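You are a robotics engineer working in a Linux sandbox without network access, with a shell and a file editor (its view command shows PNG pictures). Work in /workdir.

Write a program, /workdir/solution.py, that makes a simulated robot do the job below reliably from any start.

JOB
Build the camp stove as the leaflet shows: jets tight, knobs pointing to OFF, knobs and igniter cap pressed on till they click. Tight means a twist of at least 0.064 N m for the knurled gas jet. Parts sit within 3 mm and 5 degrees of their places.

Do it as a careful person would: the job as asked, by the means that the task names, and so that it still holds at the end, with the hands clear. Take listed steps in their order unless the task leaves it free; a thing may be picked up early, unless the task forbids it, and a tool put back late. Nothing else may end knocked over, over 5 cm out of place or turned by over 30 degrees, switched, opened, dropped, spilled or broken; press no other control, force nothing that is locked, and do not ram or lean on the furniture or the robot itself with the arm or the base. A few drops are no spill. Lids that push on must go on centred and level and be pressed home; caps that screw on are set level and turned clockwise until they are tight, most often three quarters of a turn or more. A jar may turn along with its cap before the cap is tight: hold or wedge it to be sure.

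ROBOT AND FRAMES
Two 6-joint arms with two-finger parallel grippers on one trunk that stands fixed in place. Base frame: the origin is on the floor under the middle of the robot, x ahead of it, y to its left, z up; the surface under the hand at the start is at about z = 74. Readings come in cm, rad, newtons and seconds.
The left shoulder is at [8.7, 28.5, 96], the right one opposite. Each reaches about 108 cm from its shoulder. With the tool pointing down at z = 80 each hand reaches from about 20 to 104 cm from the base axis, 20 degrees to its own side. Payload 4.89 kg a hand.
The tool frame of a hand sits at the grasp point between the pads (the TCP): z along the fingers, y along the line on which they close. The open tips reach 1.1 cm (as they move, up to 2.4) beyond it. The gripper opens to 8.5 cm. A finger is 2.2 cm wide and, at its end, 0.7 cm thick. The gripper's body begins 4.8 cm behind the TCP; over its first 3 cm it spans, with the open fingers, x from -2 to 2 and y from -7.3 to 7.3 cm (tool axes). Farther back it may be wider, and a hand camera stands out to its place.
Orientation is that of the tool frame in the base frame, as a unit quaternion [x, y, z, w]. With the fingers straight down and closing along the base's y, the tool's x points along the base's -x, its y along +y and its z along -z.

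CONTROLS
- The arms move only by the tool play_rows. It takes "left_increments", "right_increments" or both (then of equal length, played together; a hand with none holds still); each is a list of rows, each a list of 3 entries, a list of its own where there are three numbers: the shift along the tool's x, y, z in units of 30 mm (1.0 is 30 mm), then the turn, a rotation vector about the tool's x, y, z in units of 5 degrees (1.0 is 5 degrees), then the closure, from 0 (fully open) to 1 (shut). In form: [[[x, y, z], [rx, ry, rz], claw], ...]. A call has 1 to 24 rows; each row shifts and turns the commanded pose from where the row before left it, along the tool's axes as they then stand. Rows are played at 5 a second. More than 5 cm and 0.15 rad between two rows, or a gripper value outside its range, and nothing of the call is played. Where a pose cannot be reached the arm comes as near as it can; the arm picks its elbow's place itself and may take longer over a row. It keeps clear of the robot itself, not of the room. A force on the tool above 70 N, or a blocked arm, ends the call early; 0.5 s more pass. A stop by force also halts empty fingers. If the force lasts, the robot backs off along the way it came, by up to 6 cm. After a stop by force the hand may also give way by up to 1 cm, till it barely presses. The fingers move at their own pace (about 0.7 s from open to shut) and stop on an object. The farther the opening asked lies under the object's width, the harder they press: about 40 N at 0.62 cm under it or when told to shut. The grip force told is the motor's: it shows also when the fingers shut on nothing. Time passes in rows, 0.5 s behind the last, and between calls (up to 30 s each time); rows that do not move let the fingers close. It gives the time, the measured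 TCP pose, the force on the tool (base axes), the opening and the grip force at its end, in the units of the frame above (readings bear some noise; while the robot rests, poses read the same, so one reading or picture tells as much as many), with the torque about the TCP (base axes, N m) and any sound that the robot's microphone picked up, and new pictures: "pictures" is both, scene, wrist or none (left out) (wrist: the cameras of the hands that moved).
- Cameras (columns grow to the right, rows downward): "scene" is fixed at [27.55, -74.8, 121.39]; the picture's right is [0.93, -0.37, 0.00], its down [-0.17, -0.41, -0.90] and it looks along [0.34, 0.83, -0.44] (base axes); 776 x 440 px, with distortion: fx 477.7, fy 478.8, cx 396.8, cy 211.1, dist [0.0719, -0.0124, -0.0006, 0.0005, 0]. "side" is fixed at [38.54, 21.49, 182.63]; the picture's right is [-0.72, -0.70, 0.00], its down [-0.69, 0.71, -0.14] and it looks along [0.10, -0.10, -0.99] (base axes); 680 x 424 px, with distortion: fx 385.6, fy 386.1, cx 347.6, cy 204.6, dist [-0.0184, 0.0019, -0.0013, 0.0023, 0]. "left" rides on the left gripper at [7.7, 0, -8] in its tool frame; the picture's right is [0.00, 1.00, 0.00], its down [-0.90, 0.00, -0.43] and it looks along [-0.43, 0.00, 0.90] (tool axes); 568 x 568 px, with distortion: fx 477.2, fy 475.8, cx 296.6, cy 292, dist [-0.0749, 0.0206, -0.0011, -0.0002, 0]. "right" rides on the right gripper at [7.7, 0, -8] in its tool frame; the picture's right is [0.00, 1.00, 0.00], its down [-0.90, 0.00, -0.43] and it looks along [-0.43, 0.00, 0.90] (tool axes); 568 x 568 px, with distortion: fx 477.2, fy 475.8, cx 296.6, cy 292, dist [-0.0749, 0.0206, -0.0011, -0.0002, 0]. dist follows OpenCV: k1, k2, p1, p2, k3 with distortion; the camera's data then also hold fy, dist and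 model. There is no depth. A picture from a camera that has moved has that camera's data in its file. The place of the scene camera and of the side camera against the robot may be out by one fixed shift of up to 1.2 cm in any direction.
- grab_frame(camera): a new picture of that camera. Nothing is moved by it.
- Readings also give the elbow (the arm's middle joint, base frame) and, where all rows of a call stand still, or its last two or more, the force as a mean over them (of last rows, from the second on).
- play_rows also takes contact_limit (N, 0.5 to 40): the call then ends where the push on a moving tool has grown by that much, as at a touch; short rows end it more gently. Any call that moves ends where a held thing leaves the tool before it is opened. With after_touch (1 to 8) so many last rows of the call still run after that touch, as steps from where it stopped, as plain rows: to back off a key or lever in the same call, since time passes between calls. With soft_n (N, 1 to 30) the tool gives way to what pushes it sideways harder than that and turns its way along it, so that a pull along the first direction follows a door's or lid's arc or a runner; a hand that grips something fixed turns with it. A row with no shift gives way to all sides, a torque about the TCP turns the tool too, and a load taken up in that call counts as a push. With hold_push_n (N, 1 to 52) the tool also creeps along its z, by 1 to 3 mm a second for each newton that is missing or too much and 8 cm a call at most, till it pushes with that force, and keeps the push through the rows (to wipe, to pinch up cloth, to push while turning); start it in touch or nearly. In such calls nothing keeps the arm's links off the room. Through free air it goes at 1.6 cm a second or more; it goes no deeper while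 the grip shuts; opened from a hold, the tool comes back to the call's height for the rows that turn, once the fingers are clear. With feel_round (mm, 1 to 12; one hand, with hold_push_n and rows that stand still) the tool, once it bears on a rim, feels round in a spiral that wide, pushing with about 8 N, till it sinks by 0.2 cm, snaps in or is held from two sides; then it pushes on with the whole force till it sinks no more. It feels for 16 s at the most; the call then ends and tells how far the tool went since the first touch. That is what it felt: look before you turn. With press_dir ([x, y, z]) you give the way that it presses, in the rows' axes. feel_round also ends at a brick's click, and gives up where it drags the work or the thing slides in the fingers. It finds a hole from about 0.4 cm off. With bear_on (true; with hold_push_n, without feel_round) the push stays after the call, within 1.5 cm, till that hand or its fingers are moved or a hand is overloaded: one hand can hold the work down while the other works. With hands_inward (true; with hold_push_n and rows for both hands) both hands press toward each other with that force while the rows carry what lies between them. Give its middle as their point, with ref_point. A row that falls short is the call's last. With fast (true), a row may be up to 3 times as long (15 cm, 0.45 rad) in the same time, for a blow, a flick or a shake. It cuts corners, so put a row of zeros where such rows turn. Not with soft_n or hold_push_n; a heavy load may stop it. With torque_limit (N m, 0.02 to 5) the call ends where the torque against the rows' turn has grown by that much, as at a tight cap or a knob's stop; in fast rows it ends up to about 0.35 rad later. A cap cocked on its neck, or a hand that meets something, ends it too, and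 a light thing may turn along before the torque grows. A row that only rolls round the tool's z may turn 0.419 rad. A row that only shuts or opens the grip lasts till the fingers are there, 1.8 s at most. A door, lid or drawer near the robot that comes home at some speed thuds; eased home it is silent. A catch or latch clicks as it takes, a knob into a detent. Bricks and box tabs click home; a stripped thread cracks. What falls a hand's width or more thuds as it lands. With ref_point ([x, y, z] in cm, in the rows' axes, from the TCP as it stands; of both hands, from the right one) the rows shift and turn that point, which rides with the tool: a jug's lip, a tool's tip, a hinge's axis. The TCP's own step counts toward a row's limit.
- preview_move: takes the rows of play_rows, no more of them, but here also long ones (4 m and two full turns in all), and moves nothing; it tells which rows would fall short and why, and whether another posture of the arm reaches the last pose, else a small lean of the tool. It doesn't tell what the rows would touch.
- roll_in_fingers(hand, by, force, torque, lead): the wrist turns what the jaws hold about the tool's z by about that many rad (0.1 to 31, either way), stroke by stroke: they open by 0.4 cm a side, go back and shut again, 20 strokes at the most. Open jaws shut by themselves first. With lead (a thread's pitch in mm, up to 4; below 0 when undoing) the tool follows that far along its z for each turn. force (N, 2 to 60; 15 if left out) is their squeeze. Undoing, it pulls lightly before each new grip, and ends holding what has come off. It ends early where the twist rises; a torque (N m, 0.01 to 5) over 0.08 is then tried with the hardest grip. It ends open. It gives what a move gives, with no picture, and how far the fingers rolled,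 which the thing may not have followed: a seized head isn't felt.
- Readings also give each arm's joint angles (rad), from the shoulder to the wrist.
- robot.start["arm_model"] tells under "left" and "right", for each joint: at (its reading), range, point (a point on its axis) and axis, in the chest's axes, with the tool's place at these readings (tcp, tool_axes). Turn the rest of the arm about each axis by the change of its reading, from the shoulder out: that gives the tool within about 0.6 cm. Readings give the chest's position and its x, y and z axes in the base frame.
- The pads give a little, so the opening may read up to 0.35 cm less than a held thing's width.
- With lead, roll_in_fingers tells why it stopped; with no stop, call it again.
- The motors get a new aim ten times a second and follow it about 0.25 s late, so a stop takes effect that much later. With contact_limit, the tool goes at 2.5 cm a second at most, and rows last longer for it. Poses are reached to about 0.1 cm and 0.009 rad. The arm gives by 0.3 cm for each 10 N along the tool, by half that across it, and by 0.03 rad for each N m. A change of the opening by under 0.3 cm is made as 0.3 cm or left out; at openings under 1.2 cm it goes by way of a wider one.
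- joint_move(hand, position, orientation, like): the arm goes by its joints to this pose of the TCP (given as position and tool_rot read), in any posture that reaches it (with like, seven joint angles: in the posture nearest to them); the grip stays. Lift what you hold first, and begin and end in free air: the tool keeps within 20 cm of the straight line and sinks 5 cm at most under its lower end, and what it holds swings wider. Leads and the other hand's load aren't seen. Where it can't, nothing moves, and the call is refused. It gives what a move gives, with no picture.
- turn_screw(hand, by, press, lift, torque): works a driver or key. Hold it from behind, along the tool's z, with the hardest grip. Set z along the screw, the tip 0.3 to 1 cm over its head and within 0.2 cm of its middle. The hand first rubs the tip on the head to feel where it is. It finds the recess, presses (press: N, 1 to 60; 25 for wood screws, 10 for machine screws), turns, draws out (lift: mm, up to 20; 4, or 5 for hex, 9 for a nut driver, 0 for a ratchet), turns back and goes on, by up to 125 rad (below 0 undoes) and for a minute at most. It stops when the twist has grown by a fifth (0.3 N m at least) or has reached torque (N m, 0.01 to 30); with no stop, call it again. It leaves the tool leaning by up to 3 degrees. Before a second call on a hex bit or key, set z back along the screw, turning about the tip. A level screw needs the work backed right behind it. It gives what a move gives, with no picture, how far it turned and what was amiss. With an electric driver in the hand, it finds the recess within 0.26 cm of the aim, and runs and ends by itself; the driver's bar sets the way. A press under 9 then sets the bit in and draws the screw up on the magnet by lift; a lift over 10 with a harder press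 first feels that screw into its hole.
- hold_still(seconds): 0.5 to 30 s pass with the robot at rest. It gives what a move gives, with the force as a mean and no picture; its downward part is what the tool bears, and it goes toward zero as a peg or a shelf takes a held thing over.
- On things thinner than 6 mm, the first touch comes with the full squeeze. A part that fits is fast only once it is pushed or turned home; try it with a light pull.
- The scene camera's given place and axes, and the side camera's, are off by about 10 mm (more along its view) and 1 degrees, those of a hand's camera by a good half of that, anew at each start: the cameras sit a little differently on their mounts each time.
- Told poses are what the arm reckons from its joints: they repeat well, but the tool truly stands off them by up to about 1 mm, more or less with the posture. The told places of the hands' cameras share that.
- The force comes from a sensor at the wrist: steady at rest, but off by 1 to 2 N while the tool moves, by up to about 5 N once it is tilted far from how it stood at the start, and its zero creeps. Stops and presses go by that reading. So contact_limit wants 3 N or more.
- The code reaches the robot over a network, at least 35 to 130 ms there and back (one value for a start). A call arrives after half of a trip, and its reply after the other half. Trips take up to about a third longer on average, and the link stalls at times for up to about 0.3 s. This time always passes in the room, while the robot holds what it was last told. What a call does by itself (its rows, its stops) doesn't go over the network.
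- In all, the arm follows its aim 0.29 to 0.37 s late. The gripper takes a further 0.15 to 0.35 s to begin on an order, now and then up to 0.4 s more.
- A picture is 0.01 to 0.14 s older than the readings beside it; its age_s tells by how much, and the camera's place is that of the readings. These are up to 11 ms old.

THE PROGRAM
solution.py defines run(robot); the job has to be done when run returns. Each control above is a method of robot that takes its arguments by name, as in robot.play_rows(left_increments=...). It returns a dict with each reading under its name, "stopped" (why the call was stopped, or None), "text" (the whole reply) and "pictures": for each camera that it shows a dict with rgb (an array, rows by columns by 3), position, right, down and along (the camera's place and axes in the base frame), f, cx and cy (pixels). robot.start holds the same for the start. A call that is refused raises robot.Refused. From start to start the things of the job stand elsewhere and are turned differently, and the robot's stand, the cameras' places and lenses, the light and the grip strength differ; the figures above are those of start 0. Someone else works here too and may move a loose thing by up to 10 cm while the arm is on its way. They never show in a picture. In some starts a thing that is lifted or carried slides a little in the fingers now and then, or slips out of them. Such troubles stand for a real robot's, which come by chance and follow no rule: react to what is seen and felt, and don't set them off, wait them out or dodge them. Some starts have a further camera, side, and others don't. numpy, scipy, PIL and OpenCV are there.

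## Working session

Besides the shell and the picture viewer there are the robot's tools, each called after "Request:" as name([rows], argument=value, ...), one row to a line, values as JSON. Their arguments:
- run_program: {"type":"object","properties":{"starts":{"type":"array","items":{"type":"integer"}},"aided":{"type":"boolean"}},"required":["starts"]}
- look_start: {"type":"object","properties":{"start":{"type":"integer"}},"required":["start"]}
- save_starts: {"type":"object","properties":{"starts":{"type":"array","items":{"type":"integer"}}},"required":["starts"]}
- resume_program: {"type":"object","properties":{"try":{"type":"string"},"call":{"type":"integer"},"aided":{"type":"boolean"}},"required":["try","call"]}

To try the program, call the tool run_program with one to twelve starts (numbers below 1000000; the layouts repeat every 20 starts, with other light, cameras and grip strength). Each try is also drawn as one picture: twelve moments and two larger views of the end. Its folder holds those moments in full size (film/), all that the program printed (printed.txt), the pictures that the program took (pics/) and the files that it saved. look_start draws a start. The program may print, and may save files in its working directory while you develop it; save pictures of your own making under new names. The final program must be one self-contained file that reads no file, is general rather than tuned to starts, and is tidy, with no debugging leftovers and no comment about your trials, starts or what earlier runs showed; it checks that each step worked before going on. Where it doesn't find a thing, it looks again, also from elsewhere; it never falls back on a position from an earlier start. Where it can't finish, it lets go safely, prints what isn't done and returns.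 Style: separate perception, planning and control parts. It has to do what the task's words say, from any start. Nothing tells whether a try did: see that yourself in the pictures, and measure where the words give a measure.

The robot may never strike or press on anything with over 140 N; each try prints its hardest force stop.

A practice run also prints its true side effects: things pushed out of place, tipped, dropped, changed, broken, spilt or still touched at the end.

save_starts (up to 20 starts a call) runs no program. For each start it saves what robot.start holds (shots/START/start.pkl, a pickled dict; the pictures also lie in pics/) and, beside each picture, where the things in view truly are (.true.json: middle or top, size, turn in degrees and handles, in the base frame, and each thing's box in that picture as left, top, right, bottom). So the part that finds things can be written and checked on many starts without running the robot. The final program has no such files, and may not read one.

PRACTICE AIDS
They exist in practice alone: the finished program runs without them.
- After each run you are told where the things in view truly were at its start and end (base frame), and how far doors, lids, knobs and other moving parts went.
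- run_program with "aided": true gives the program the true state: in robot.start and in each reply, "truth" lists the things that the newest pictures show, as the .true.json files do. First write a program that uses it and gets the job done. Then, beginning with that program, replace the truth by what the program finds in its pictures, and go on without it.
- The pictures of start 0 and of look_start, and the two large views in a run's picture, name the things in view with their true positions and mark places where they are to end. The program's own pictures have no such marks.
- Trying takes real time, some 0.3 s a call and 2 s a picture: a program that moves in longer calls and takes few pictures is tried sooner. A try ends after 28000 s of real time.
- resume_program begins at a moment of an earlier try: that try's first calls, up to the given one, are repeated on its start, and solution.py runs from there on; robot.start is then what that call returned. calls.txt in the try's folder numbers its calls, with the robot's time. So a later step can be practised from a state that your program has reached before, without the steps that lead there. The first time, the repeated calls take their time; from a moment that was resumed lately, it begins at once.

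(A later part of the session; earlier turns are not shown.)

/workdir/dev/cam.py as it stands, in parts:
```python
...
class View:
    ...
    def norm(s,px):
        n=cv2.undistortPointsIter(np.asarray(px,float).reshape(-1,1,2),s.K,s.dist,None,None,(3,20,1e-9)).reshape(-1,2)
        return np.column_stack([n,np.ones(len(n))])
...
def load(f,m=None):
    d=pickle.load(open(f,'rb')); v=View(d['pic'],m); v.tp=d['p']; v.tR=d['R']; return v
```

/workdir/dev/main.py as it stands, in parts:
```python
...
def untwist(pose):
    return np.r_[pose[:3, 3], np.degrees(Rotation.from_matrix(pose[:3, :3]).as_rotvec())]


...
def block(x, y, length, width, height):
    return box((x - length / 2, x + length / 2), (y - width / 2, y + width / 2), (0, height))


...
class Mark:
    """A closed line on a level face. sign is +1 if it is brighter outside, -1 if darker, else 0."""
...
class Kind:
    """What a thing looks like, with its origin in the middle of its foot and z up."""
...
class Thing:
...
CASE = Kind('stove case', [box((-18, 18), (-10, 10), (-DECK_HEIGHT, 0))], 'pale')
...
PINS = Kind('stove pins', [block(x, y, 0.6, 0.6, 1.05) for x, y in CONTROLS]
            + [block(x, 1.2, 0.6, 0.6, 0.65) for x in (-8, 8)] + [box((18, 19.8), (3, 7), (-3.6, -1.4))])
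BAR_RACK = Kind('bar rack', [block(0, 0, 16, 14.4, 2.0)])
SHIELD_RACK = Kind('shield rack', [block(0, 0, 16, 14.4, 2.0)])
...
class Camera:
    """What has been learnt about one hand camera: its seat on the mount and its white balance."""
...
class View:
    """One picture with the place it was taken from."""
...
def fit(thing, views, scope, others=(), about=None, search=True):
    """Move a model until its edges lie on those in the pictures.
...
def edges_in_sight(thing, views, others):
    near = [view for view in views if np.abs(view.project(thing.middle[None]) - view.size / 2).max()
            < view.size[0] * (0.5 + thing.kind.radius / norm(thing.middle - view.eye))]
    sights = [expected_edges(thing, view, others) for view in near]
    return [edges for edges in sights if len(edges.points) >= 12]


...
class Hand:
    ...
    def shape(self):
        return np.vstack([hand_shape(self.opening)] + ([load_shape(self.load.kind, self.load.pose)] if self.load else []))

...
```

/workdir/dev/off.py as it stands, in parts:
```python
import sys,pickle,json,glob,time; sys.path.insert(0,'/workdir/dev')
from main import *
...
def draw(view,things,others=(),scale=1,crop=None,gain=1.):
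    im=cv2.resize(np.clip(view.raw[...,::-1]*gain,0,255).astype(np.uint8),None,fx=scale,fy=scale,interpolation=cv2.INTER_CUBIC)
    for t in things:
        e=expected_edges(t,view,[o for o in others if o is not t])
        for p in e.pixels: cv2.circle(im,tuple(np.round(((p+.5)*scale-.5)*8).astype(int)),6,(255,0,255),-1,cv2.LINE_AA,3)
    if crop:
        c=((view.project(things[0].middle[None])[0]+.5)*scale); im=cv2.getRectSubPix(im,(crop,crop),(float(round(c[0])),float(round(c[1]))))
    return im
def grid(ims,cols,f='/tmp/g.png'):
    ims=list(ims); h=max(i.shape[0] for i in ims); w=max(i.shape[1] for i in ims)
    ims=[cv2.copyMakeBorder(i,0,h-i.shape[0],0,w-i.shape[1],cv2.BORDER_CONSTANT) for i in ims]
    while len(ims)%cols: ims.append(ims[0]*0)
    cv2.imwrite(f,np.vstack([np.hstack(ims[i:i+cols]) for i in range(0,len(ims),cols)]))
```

```bash
cd /workdir && ls runs/011_start0/film | head -20; sed -n '1016,1026p' runs/011_start0/calls.txt; f() { grep -v -E "swing|twist|track_stove|lower False|inhand lift" $1 | sed -e 's/  */ /g' -e 's/stopped in row [0-9]* //' -e 's/; the commanded.*//' -e 's/-\?0\. /0 /g'| cut -c1-130; }; f runs/011_start2/log.txt | awk '/long pot bar 2/{p=1} p' | grep -v -E "fit take|TEXT" | head -100; grep -E "STOP|SETBACK|ASTRAY|feel" runs/011_start2/log.txt | head -8 | cut -c1-120
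```

```text
00_0s.png
01_43s.png
02_98s.png
03_145s.png
04_209s.png
05_326s.png
06_446s.png
07_675s.png
08_793s.png
09_926s.png
10_1140s.png
11_1317s.png
1016 1237.1 s play_rows
1017 1239.2 s play_rows
1018 1240.8 s play_rows
1019 1240.8 s grab_frame
1020 1242.3 s play_rows
1021 1243.2 s play_rows
1022 1244.0 s play_rows
1023 1245.2 s play_rows
1024 1246.1 s play_rows
1025 1246.9 s play_rows
1026 1248.3 s play_rows
 373 687.6 ===== long pot bar 2 real 825
 380 704.6 fit locate long pot bar v [61, 62] d [ 0.09 0.09 0 -0.12 0 -0.66] merit 0.36
 380 704.6 take left from [ 92.32 47.34 81.72 0 -165.91] to [88.09 17.4 86.02 0 92.05] cost 1.4
 388 720.3 inhand over v 65 [ 0.05 0 0.11 0 -1.35 0 ] 0.22 w 0.4
 390 725.5 lower True left [0.04 0.01 0.4 ] h 0.00 f [ 0.4 0.4 -0.3]
 397 733.2 fit inspect long pot bar v [66] d [ 0.11 -0.01 0 7.17 0 0 ] merit 0.36
 403 740.1 fit inspect long pot bar v [67] d [ 0.02 0 0 -0.39 0 0 ] merit 0.29
 403 740.1 ===== long pot bar 1 real 906
 409 755.8 fit locate long pot bar v [68, 69] d [ 0.07 -0.02 0 -1.22 0 0.1 ] merit 0.33
 409 755.8 take left from [ 89.42 39.07 81.72 0 -165.35] to [88.49 6.34 86.02 0 91.97] cost 3.2
 418 772.3 inhand over v 72 [ 0.11 0 0 0 1.08 0 ] 0.12 w 0.4
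 420 777.6 lower True left [-0.03 0 0.39] h -0.02 f [ 0.1 0 -0.1]
 427 785.2 fit inspect long pot bar v [73] d [-0.01 0 0 0.01 0 0 ] merit 0.36
 427 785.2 ===== short pot bar 2 real 966
 433 801.1 fit locate short pot bar v [74, 75] d [0 0.09 0 -0.76 0 0.3 ] merit 0.28
 433 801.1 SETBACK the short pot bar is not where it was
 438 808.2 after 76
 438 808.2 ===== short pot bar 1 real 985
 439 810.3 SETBACK there is no clear way
 444 816.5 after 77
 444 816.5 ===== igniter cap 1 real 992
 447 823.5 fit locate igniter cap v [78] d [-0.13 -0.18 0 0 0 0 ] merit 0.73
 447 823.5 take left from [ 70.99 29.55 76.81 0 180 ] to [ 79.77 9.13 81.61 0 166.99] cost 0.0
 455 835.6 inhand over v 81 [ 0.13 0 -0.23 0 0.18 0 ] 0.49 w 1.8
 457 840.8 lower True left [0 -0.03 0.53] h 0.13 f [-0.1 -0.1 0.3]
 461 847.0 lower True left [-0.01 -0.03 0.84] h z82.90 f [-0.3 -0.3 0.2]
 465 851.2 pressed [-7. 2. 20.9] snap
 468 854.4 fit inspect igniter cap v [82] d [ 0.05 -0.03 0 0 0 0 ] merit 0.66
 468 854.4 ===== knob 2 real 1049
 471 859.6 fit locate knob v [83] d [-0.11 -0.16 0 0 0 0 ] merit 0.63
 471 859.6 read_arrow [ 66.17 13.06 74. 0 127.26] 0.76
 471 859.6 take left from [ 66.17 13.06 76.83 0 -172.74] to [ 79.52 17.12 81.63 0 152.01] cost 0.0
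 479 872.4 inhand over v 86 [ 0.04 0 -0.06 0 -1.03 0 ] 0.37 w 3.17
 481 876.1 lower True left [-0.02 0.04 1.32] h 0.92 f [-0.1 -0.3 0.5]
 482 879.0 STOP (left hand): it sank and bears again, or is held from two sides
 482 879.0 feel h 0.13 at [-8. -7.39 0.13]
 486 885.4 lower True left [0.01 0.06 0.8 ] h z83.12 f [-0.4 0.2 0.4]
 490 889.6 pressed [-6.2 1.2 21. ] snap
 493 892.8 fit inspect knob v [87] d [-0.02 0.05 0 0 0 0 ] merit 0.37
 493 892.8 ===== knob 1 real 1109
 497 902.1 fit locate knob v [88] d [ 0.05 -0.04 0 0 0 0 ] merit 0.58
 497 902.1 read_arrow [72.89 -4.69 74. 0 6.42] 0.81
 497 902.1 take right from [ 72.89 -4.69 76.83 0 141.42] to [ 80.1 1.12 81.63 0 -133. ] cost 1.3
 505 916.9 inhand over v 91 [ 0.16 0 -0.02 0 -1.73 0 ] 0.31 w 3.2
 507 921.1 lower True left [-0.12 0.03 0.85] h 0.45 f [ 0.1 -0.3 0.7]
 508 925.9 STOP (right hand): it sank and bears again, or is held from two sides
 508 925.9 feel h 0.12 at [ 7.86 -7.33 0.12]
 512 932.1 lower True left [0 0.05 0.87] h z83.16 f [-0.9 -1. 2.2]
 519 939.6 pressed [-11.6 -6.4 36.4] snap
 522 942.9 fit inspect knob v [92] d [0.01 0.03 0 0 0 0 ] merit 0.41
 522 942.9 ===== wind shield 4 real 1194
 528 956.2 fit locate wind shield v [93, 94] d [-0.31 0.22 0 -1.6 0 0.3 ] merit 0.50
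 528 956.2 take left from [ 78.56 -25.23 83.6 45. -177.5 ] to [96.38 8.47 87.9 45. 91.95] cost 7.0
 531 964.3 SETBACK the wind shield is not where it was
 537 976.3 after 96
 537 976.3 ===== wind shield 3 real 1224
 542 982.5 fit locate wind shield v [97, 98] d [-0.44 0.25 0 1.03 0 0.32] merit 0.49
 542 982.5 SETBACK the wind shield is out of reach
 547 988.6 after 99
 547 988.6 ===== wind shield 2 real 1238
 552 995.4 fit locate wind shield v [100, 101] d [-0.29 0.35 0 0.18 0 0.28] merit 0.49
 552 995.4 take left from [ 82.33 -14.53 83.97 15. -177.56] to [ 85.1 26.4 88.27 15. -178.05] cost 3.1
 561 1013.7 inhand over v 104 [-0.03 0 0.32 0 -0.51 0 ] 0.39 w 0.29
 563 1019.4 lower True left [ 0.02 -0.04 0.38] h -0.02 f [ 0.1 -1.6 0.4]
 570 1026.9 fit inspect wind shield v [105] d [ 0.05 -0.01 0 -5.57 0 0 ] merit 0.32
 576 1033.7 fit inspect wind shield v [106] d [-0.03 -0.03 0 1.14 0 0 ] merit 0.56
 576 1033.7 ===== wind shield 1 real 1304
 582 1045.1 fit locate wind shield v [107, 108] d [ 0.03 0.44 0 4.4 0 -0.04] merit 0.58
 582 1045.1 take right from [ 85.14 -25.38 84.01 0 -177.54] to [ 88.57 -7.69 88.31 0 -178.06] cost 0.8
 590 1058.3 inhand over v 111 [ 0.05 0 0.8 0 -3.83 0 ] 0.39 w 0.29
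 592 1063.9 lower True left [-0.07 0.05 0.42] h 0.02 f [-0.9 -0.6 2.1]
 599 1071.3 fit inspect wind shield v [112] d [ 0.06 -0.01 0 -5.64 0 0 ] merit 0.65
 605 1078.0 fit inspect wind shield v [113] d [-0.03 0 0 2.13 0 0 ] merit 0.33
 611 1084.6 fit inspect wind shield v [114] d [-0.11 0 0 2.03 0 0 ] merit 0.32
 612 1088.9 end real 1385 cpu 40
 108  260.2  ASTRAY [ 88.2   17.39  81.69   0.61 -40.73] [ 88.19  17.38  81.94   0.51 -40.86]
 112  268.9  STOP stopped in row 13 (left hand): the torque grew by the amount asked; the commanded pose is now the meas
 188  378.2  STOP stopped in row 4 (left hand): the torque grew by the amount asked; the commanded pose is now the measu
 244  482.5  STOP stopped in row 17 (left hand): the torque grew by the amount asked; the commanded pose is now the meas
 433  801.1  SETBACK the short pot bar is not where it was
 439  810.3  SETBACK there is no clear way
 482  879.0   STOP stopped in row 2 (left hand): it sank and bears again, or is held from two sides; the commanded pose 
 482  879.0  feel h 0.13 at [-8.   -7.39  0.13]
```

View /workdir/runs/011_start0/film.png

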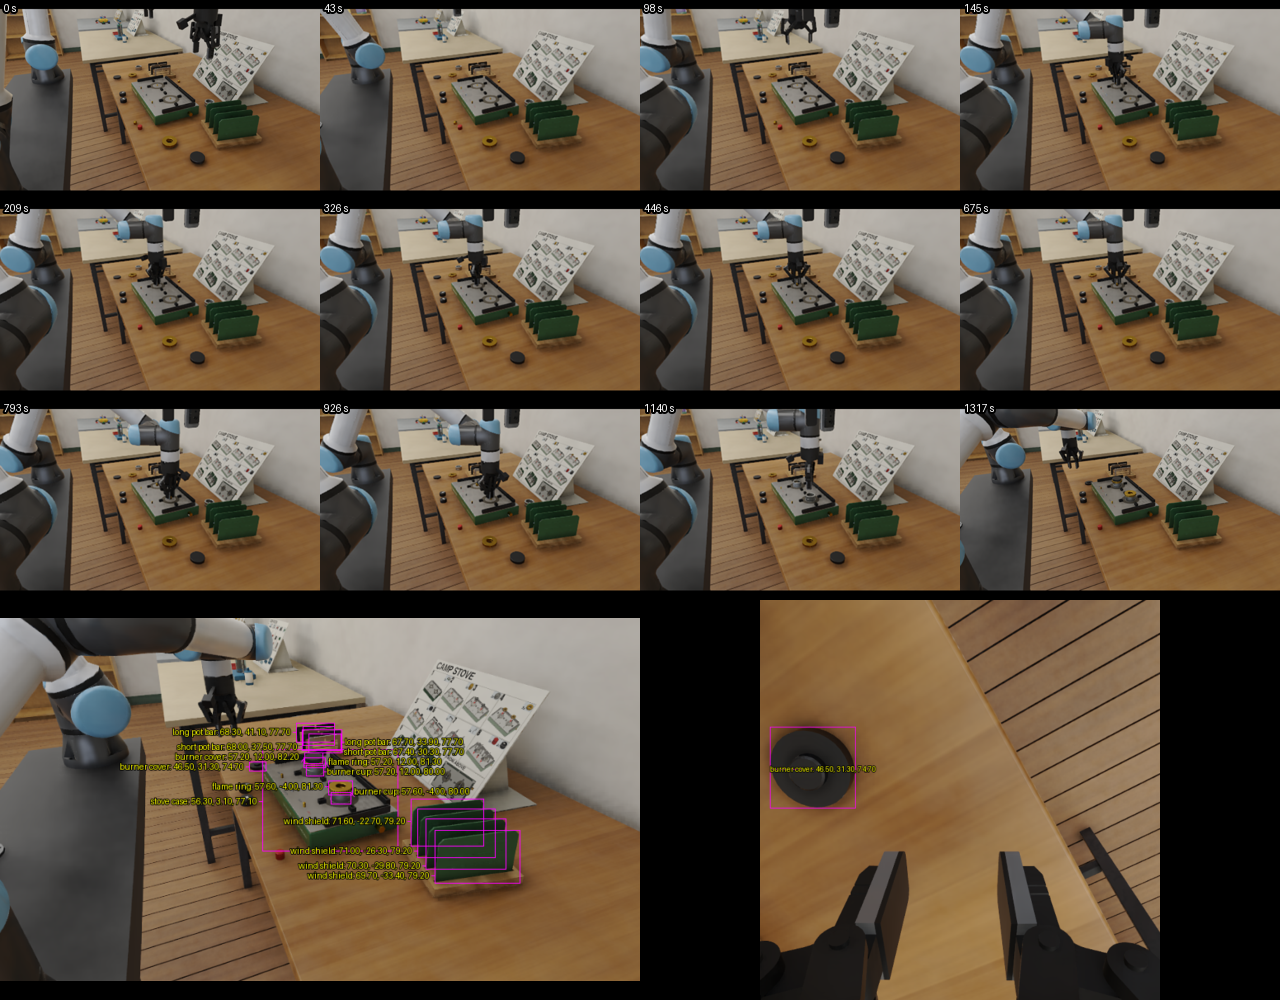

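```bash
cd /workdir && cat > dev/lg.sh <<'E'
grep -v -E "swing|twist|track_stove|lower False|inhand lift|rebase|calibrate|find_|standing" $1 | sed -e 's/  */ /g' -e 's/stopped in row [0-9]* //' -e 's/; the commanded.*//' -e 's/-\?0\. /0 /g' -e 's/\( 0\)\{3,\} *\]/]/' | cut -c1-130
E
sh dev/lg.sh runs/011_start3/log.txt | awk '/gas jet 1/{exit} 1' | tail -8;  sh dev/lg.sh runs/011_start3/log.txt | awk '/long pot bar 2/{p=1} /igniter cap 1/{p=0} /wind shield 4/{p=1} p' | grep -v -E "fit take|TEXT" | head -100; grep -h "inspect" runs/011_start[23]/log.txt | grep -E "jet|cup|ring|cover" | awk '{print $6,$11,$12,$13,$NF}' | tr '\n' ';'
```

```text
 66 135.6 inhand over v 24 [ 0.02 0 -0.02 0 0.04 0 ] 0.19 w 1.41
 68 139.4 lower True left [-0.06 -0.02 0.8 ] h 0.40 f [ 0 -0.3 0.9]
 99 229.4 ASTRAY [62.29 8.6 81.75 0.41 -3.82] [62.33 8.67 81.99 0.36 -3.55]
 111 261.2 STOP (right hand): the torque grew by the amount asked
 202 353.6 STOP (right hand): the torque grew by the amount asked
 246 395.8 fit inspect gas jet v [25] d [-0.14 0.48] merit 0.24
 246 395.8 SETBACK the gas jet is not on its seat
 251 402.6 after 26
 431 771.4 ===== long pot bar 2 real 914
 436 778.8 fit locate long pot bar v [62, 63] d [-0.09 0.03 0 -0.97 0 0.03] merit 0.32
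 436 778.8 take left from [ 68.73 39.19 81.72 0 -172.33] to [62.35 8.44 86.02 0 91.99] cost 1.7
 444 792.5 inhand over v 66 [ 0.25 0 0.07 0 2.3 0 ] 0.19 w 0.41
 446 797.7 lower True left [-0.04 0 0.41] h 0.01 f [0.1 0.2 0.4]
 453 805.5 fit inspect long pot bar v [67] d [ 0.01 0 0 -7.39 0 0 ] merit 0.34
 459 813.0 fit inspect long pot bar v [68] d [-0.01 0.01 0 -5.37 0 0 ] merit 0.10
 459 813.0 SETBACK the long pot bar is not on its seat
 464 819.8 after 69
 464 819.8 ===== long pot bar 1 real 984
 469 827.8 fit locate long pot bar v [70, 71] d [ 0.02 -0.03 0 -0.75 0 -0.03] merit 0.39
 469 827.8 take left from [ 69.7 32.05 81.72 0 -172.36] to [62.84 -7.55 86.02 0 91.84] cost 2.0
 478 842.7 inhand over v 74 [ 0.18 0 0.08 0 4. 0 ] 0.24 w 0.41
 480 847.7 lower True left [-0.01 0 0.42] h 0.02 f [-0.4 0.6 1.1]
 487 856.0 fit inspect long pot bar v [75] d [-0.03 0 0 -0.28 0 0 ] merit 0.36
 487 856.0 ===== short pot bar 2 real 1040
 491 863.0 fit locate short pot bar v [76, 77] d [ 0.07 0.07 0 -0.48 0 0.34] merit 0.22
 491 863.0 SETBACK the short pot bar is not where it was
 496 869.6 after 78
 496 869.6 ===== short pot bar 1 real 1052
 501 876.0 fit locate short pot bar v [79, 80] d [ 0.07 0.09 0 -0.77 0 -0.25] merit 0.24
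 501 876.0 SETBACK the short pot bar is not where it was
 506 882.9 after 81
 581 1015.0 ===== wind shield 4 real 1270
 587 1029.1 fit locate wind shield v [97, 98] d [-0.19 -0.89 0 1.74 0 0.35] merit 0.59
 587 1029.1 take right from [ 73.35 -38.58 84.01 0 -151.46] to [ 70.81 -7.12 88.31 0 -88.07] cost 1.3
 595 1042.2 inhand over v 101 [ 0.43 0 -0.85 0 10.48 0 ] 0.29 w 0.3
 597 1047.8 lower True left [-0.03 -0.05 0.39] h -0.01 f [-0.3 -0.5 1.6]
 604 1055.6 fit inspect wind shield v [102] d [-0.05 0.03 0 0.38 0 0 ] merit 0.59
 604 1055.6 ===== wind shield 3 real 1324
 608 1062.2 fit locate wind shield v [103, 104] d [-0.28 -0.15 0 3.66 0 0.29] merit 0.62
 608 1062.2 take right from [ 71.72 -35.47 84.01 0 -151.46] to [ 70.26 8.5 88.31 0 -87.98] cost 1.9
 616 1075.6 inhand over v 107 [ 0.27 0 -0.8 0 10.21 0 ] 0.32 w 0.3
 618 1079.4 lower True left [0 0.01 1.81] h 1.41 f [ 0.2 -0.4 1.4]
 619 1088.0 STOP (right hand): it sank and bears again, or is held from two sides
 619 1088.0 feel h 0.65 at [-7.32 9.06 0.65]
 620 1105.7 feel h 0.60 at [-7.25 9. 0.6 ]
 626 1114.4 ASTRAY [ 69.88 8.59 92.37 4.06 -87.21] [ 69.77 8.7 92.01 4.05 -87.85]
 628 1115.5 fit inspect wind shield v [108] d [-0.01 0.02 0 -1.52 0 0 ] merit 0.37
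 628 1115.5 ===== wind shield 2 real 1461
 632 1121.8 fit locate wind shield v [109, 110] d [-0.16 -0.57 0 6.71 0 0.07] merit 0.51
 632 1121.8 take right from [ 68.45 -29.62 84.01 0 -151.63] to [ 61.62 17.53 88.31 0 -177.97] cost 0.5
 635 1125.8 lower True left [-0.06 -0.02 2.3 ] h z86.31 f [ 0 -0.2 2.2]
 635 1125.8 SETBACK something is under the fingers
 640 1132.8 after 112
 640 1132.8 ===== wind shield 1 real 1478
 645 1139.1 fit locate wind shield v [113, 114] d [-0.08 -0.32 0 5.22 0 -0.02] merit 0.53
 645 1139.1 take right from [ 68.36 -29.3 84.01 0 -151.65] to [ 62.83 -16.65 88.31 0 -177.97] cost 0.0
 653 1150.2 inhand over v 117 [-0.01 0 -0.14 0 0.12 0 ] 0.35 w 0.3
 655 1155.6 lower True left [-0.05 -0.04 0.42] h 0.02 f [ 0.2 -0.4 0.6]
 662 1163.6 fit inspect wind shield v [118] d [-0.01 0 0 -5.74 0 0 ] merit 0.33
 668 1170.6 fit inspect wind shield v [119] d [-0.03 0 0 -5.8 0 0 ] merit 0.36
 674 1177.9 fit inspect wind shield v [120] d [-0.02 -0.04 0 1.04 0 0 ] merit 0.60
 675 1181.3 end real 1550 cpu 47
jet 0.03 0. 0. 0.44;jet -0.12 0. 0. 0.43;cup 0.04 0.05 -0. 0.51;cup -0.06 -0. 0. 0.44;ring 0. -0.05 -0. 0.52;ring 0.01 -0. 0. 0.49;cover 0.05 -0.01 -0. 0.38;cover -0.02 -0. 0. 0.46;jet 0.48 0. 0. 0.24;jet 0.03 -0.03 0. 0.47;cup 0.02 0. 0. 0.49;cup -0.05 0. 0. 0.46;ring 0.02 0. 0. 0.56;ring 0.02 -0.1 0. 0.55;cover 0.02 -0.01 0. 0.37;cover 0. 0. 0. 0.41;
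```

```bash
cd /workdir && cat >> dev/off.py <<'E'
import main as _m
KINDS={k.name:k for k in vars(_m).values() if isinstance(k,Kind)}
def vw(run,i):
    d=pickle.load(open(f'/workdir/runs/{run}/v{i:03d}.pkl','rb')); c=Camera(); c.correction,c.white,c.slack=d['correction'],d['white'],.15
    M=d['matrix']; T=d['told']
    v=View(dict(rgb=cv2.imdecode(d['png'],1),f=M[0,0],fy=M[1,1],cx=M[0,2],cy=M[1,2],dist=d['dist'],right=T[:3,0],down=T[:3,1],along=T[:3,2],position=T[:3,3]),c,d['tool'],d['width'])
    v.things=[Thing(KINDS[a],b) for a,b in d['things'][1:] if a in KINDS]; v.held=[Thing(KINDS[a],b) for a,b in d['held']]; v.id=i
    return v
def near(v,kind,p=None):
    p=v.tool[:3,3] if p is None else p
    return min((t for t in v.things if t.kind is kind),key=lambda t:norm(t.middle-p))
E
cat > dev/v.py <<'E'
import sys; sys.path.insert(0,'/workdir/dev')
from off import *
# usage: v.py scale cols run:id[:n] ...   (n = no overlay)
ims=[]
for a in sys.argv[3:]:
    r,i,*o=a.split(':'); r=r if '_' in r else r.replace('/','_start'); v=vw(r,int(i)); T=[t for t in v.things+v.held if t.kind not in (PINS,CASE)]
    im=draw(v,[] if o else [t for t in T if edges_in_sight(t,[v],[])],v.things+v.held,scale=float(sys.argv[1]),gain=1.2); cv2.putText(im,a,(2,14),0,.5,(0,255,255)); ims.append(im)
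grid(ims,int(sys.argv[2]))
E
python dev/v.py .75 4 011/3:25 011/3:68 011/3:76 011/3:109 011/3:111 011/3:118 011/2:95 011/2:76
```

```text
(no output)
```

View /tmp/g.png

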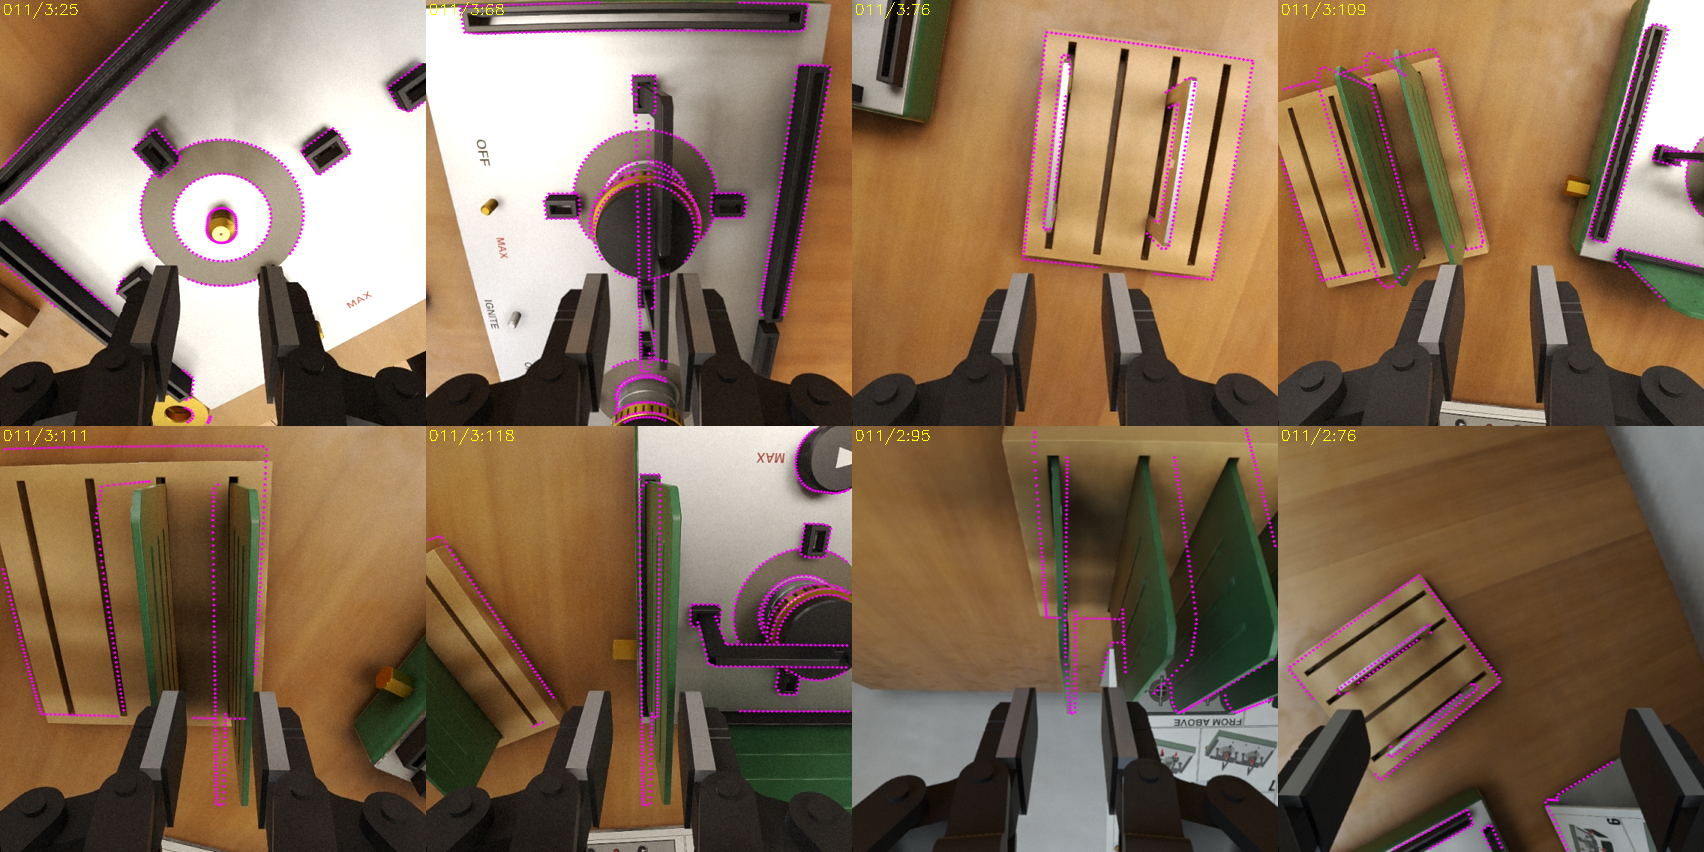

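```bash
cd /workdir && cat > /tmp/t5.py <<'E'
import sys; sys.path.insert(0,'/workdir/dev')
from off import *
import main
_cm=main.colour_map
main.colour_map=lambda rgb,n: np.ones(rgb.shape[:2]) if n=='wood' else _cm(rgb,n)
def rect(l,w,y,z): return np.array([(-l/2,y-w/2,z),(l/2,y-w/2,z),(l/2,y+w/2,z),(-l/2,y+w/2,z)])
def rack(L,W,H,sl,sw,p): return Kind('r',[block(0,0,L,W,H)],'wood',[Mark(rect(sl,sw,y*p,H),sign=1) for y in (-1.5,-.5,.5,1.5)])
ims=[]
for run,ids,K in (('011_start1',(120,121),SHIELD_RACK),('011_start3',(113,114),SHIELD_RACK),('011_start1',(81,82),BAR_RACK),('011_start3',(76,77),BAR_RACK)):
    V=[vw(run,i) for i in ids]; r=near(V[0],K); others=[t for t in V[0].things if t is not r]
    par=np.array([16,14.4,2,14.6,.55,3.6]); pose=r.pose
    best=max(((H,*fit(Thing(rack(16,14.4,H,14.6,.55,3.6),pose),V,(1.5,1.5,0,0,0,4),others)) for H in (1.5,2,2.5,3,3.5)),key=lambda z:z[2]); par[2],pose,m=best; print(par[2],m)
    for it in range(3):
        for j,st in ((2,.1),(0,.1),(1,.1),(3,.1),(4,.04),(5,.02)):
            c=[]
            for d in (-2,-1,0,1,2):
                q=par.copy(); q[j]+=d*st; P,m=fit(Thing(rack(*q),pose),V,(.2,.2,0,0,0,1),others,search=False); c.append((m,q,P))
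            m,par,pose=max(c,key=lambda z:z[0])
    print(run,K.name,par,round(m,2),untwist(inv(r.pose)@pose))
    ims+=[draw(v,[Thing(rack(*par),pose)],others,.75) for v in V]
grid(ims,4)
E
python /tmp/t5.py
```

```text
2.0 0.45505909251248516
011_start1 shield rack [16.   14.6   2.   14.6   0.43  3.6 ] 0.64 [ 0.37 -0.28  0.    0.    0.    1.62]
2.0 0.39521907940035816
011_start3 shield rack [16.1  14.6   1.9  14.6   0.39  3.62] 0.57 [-0.75 -0.3   0.    0.    0.    0.53]
2.0 0.6765218616896241
011_start1 bar rack [16.   14.6   2.   14.6   0.51  3.6 ] 0.72 [-0.33 -0.01  0.    0.    0.    0.58]
2.0 0.6143743357742868
011_start3 bar rack [16.   14.6   1.9  14.6   0.51  3.6 ] 0.68 [-0.26  0.03  0.    0.    0.   -0.38]
```

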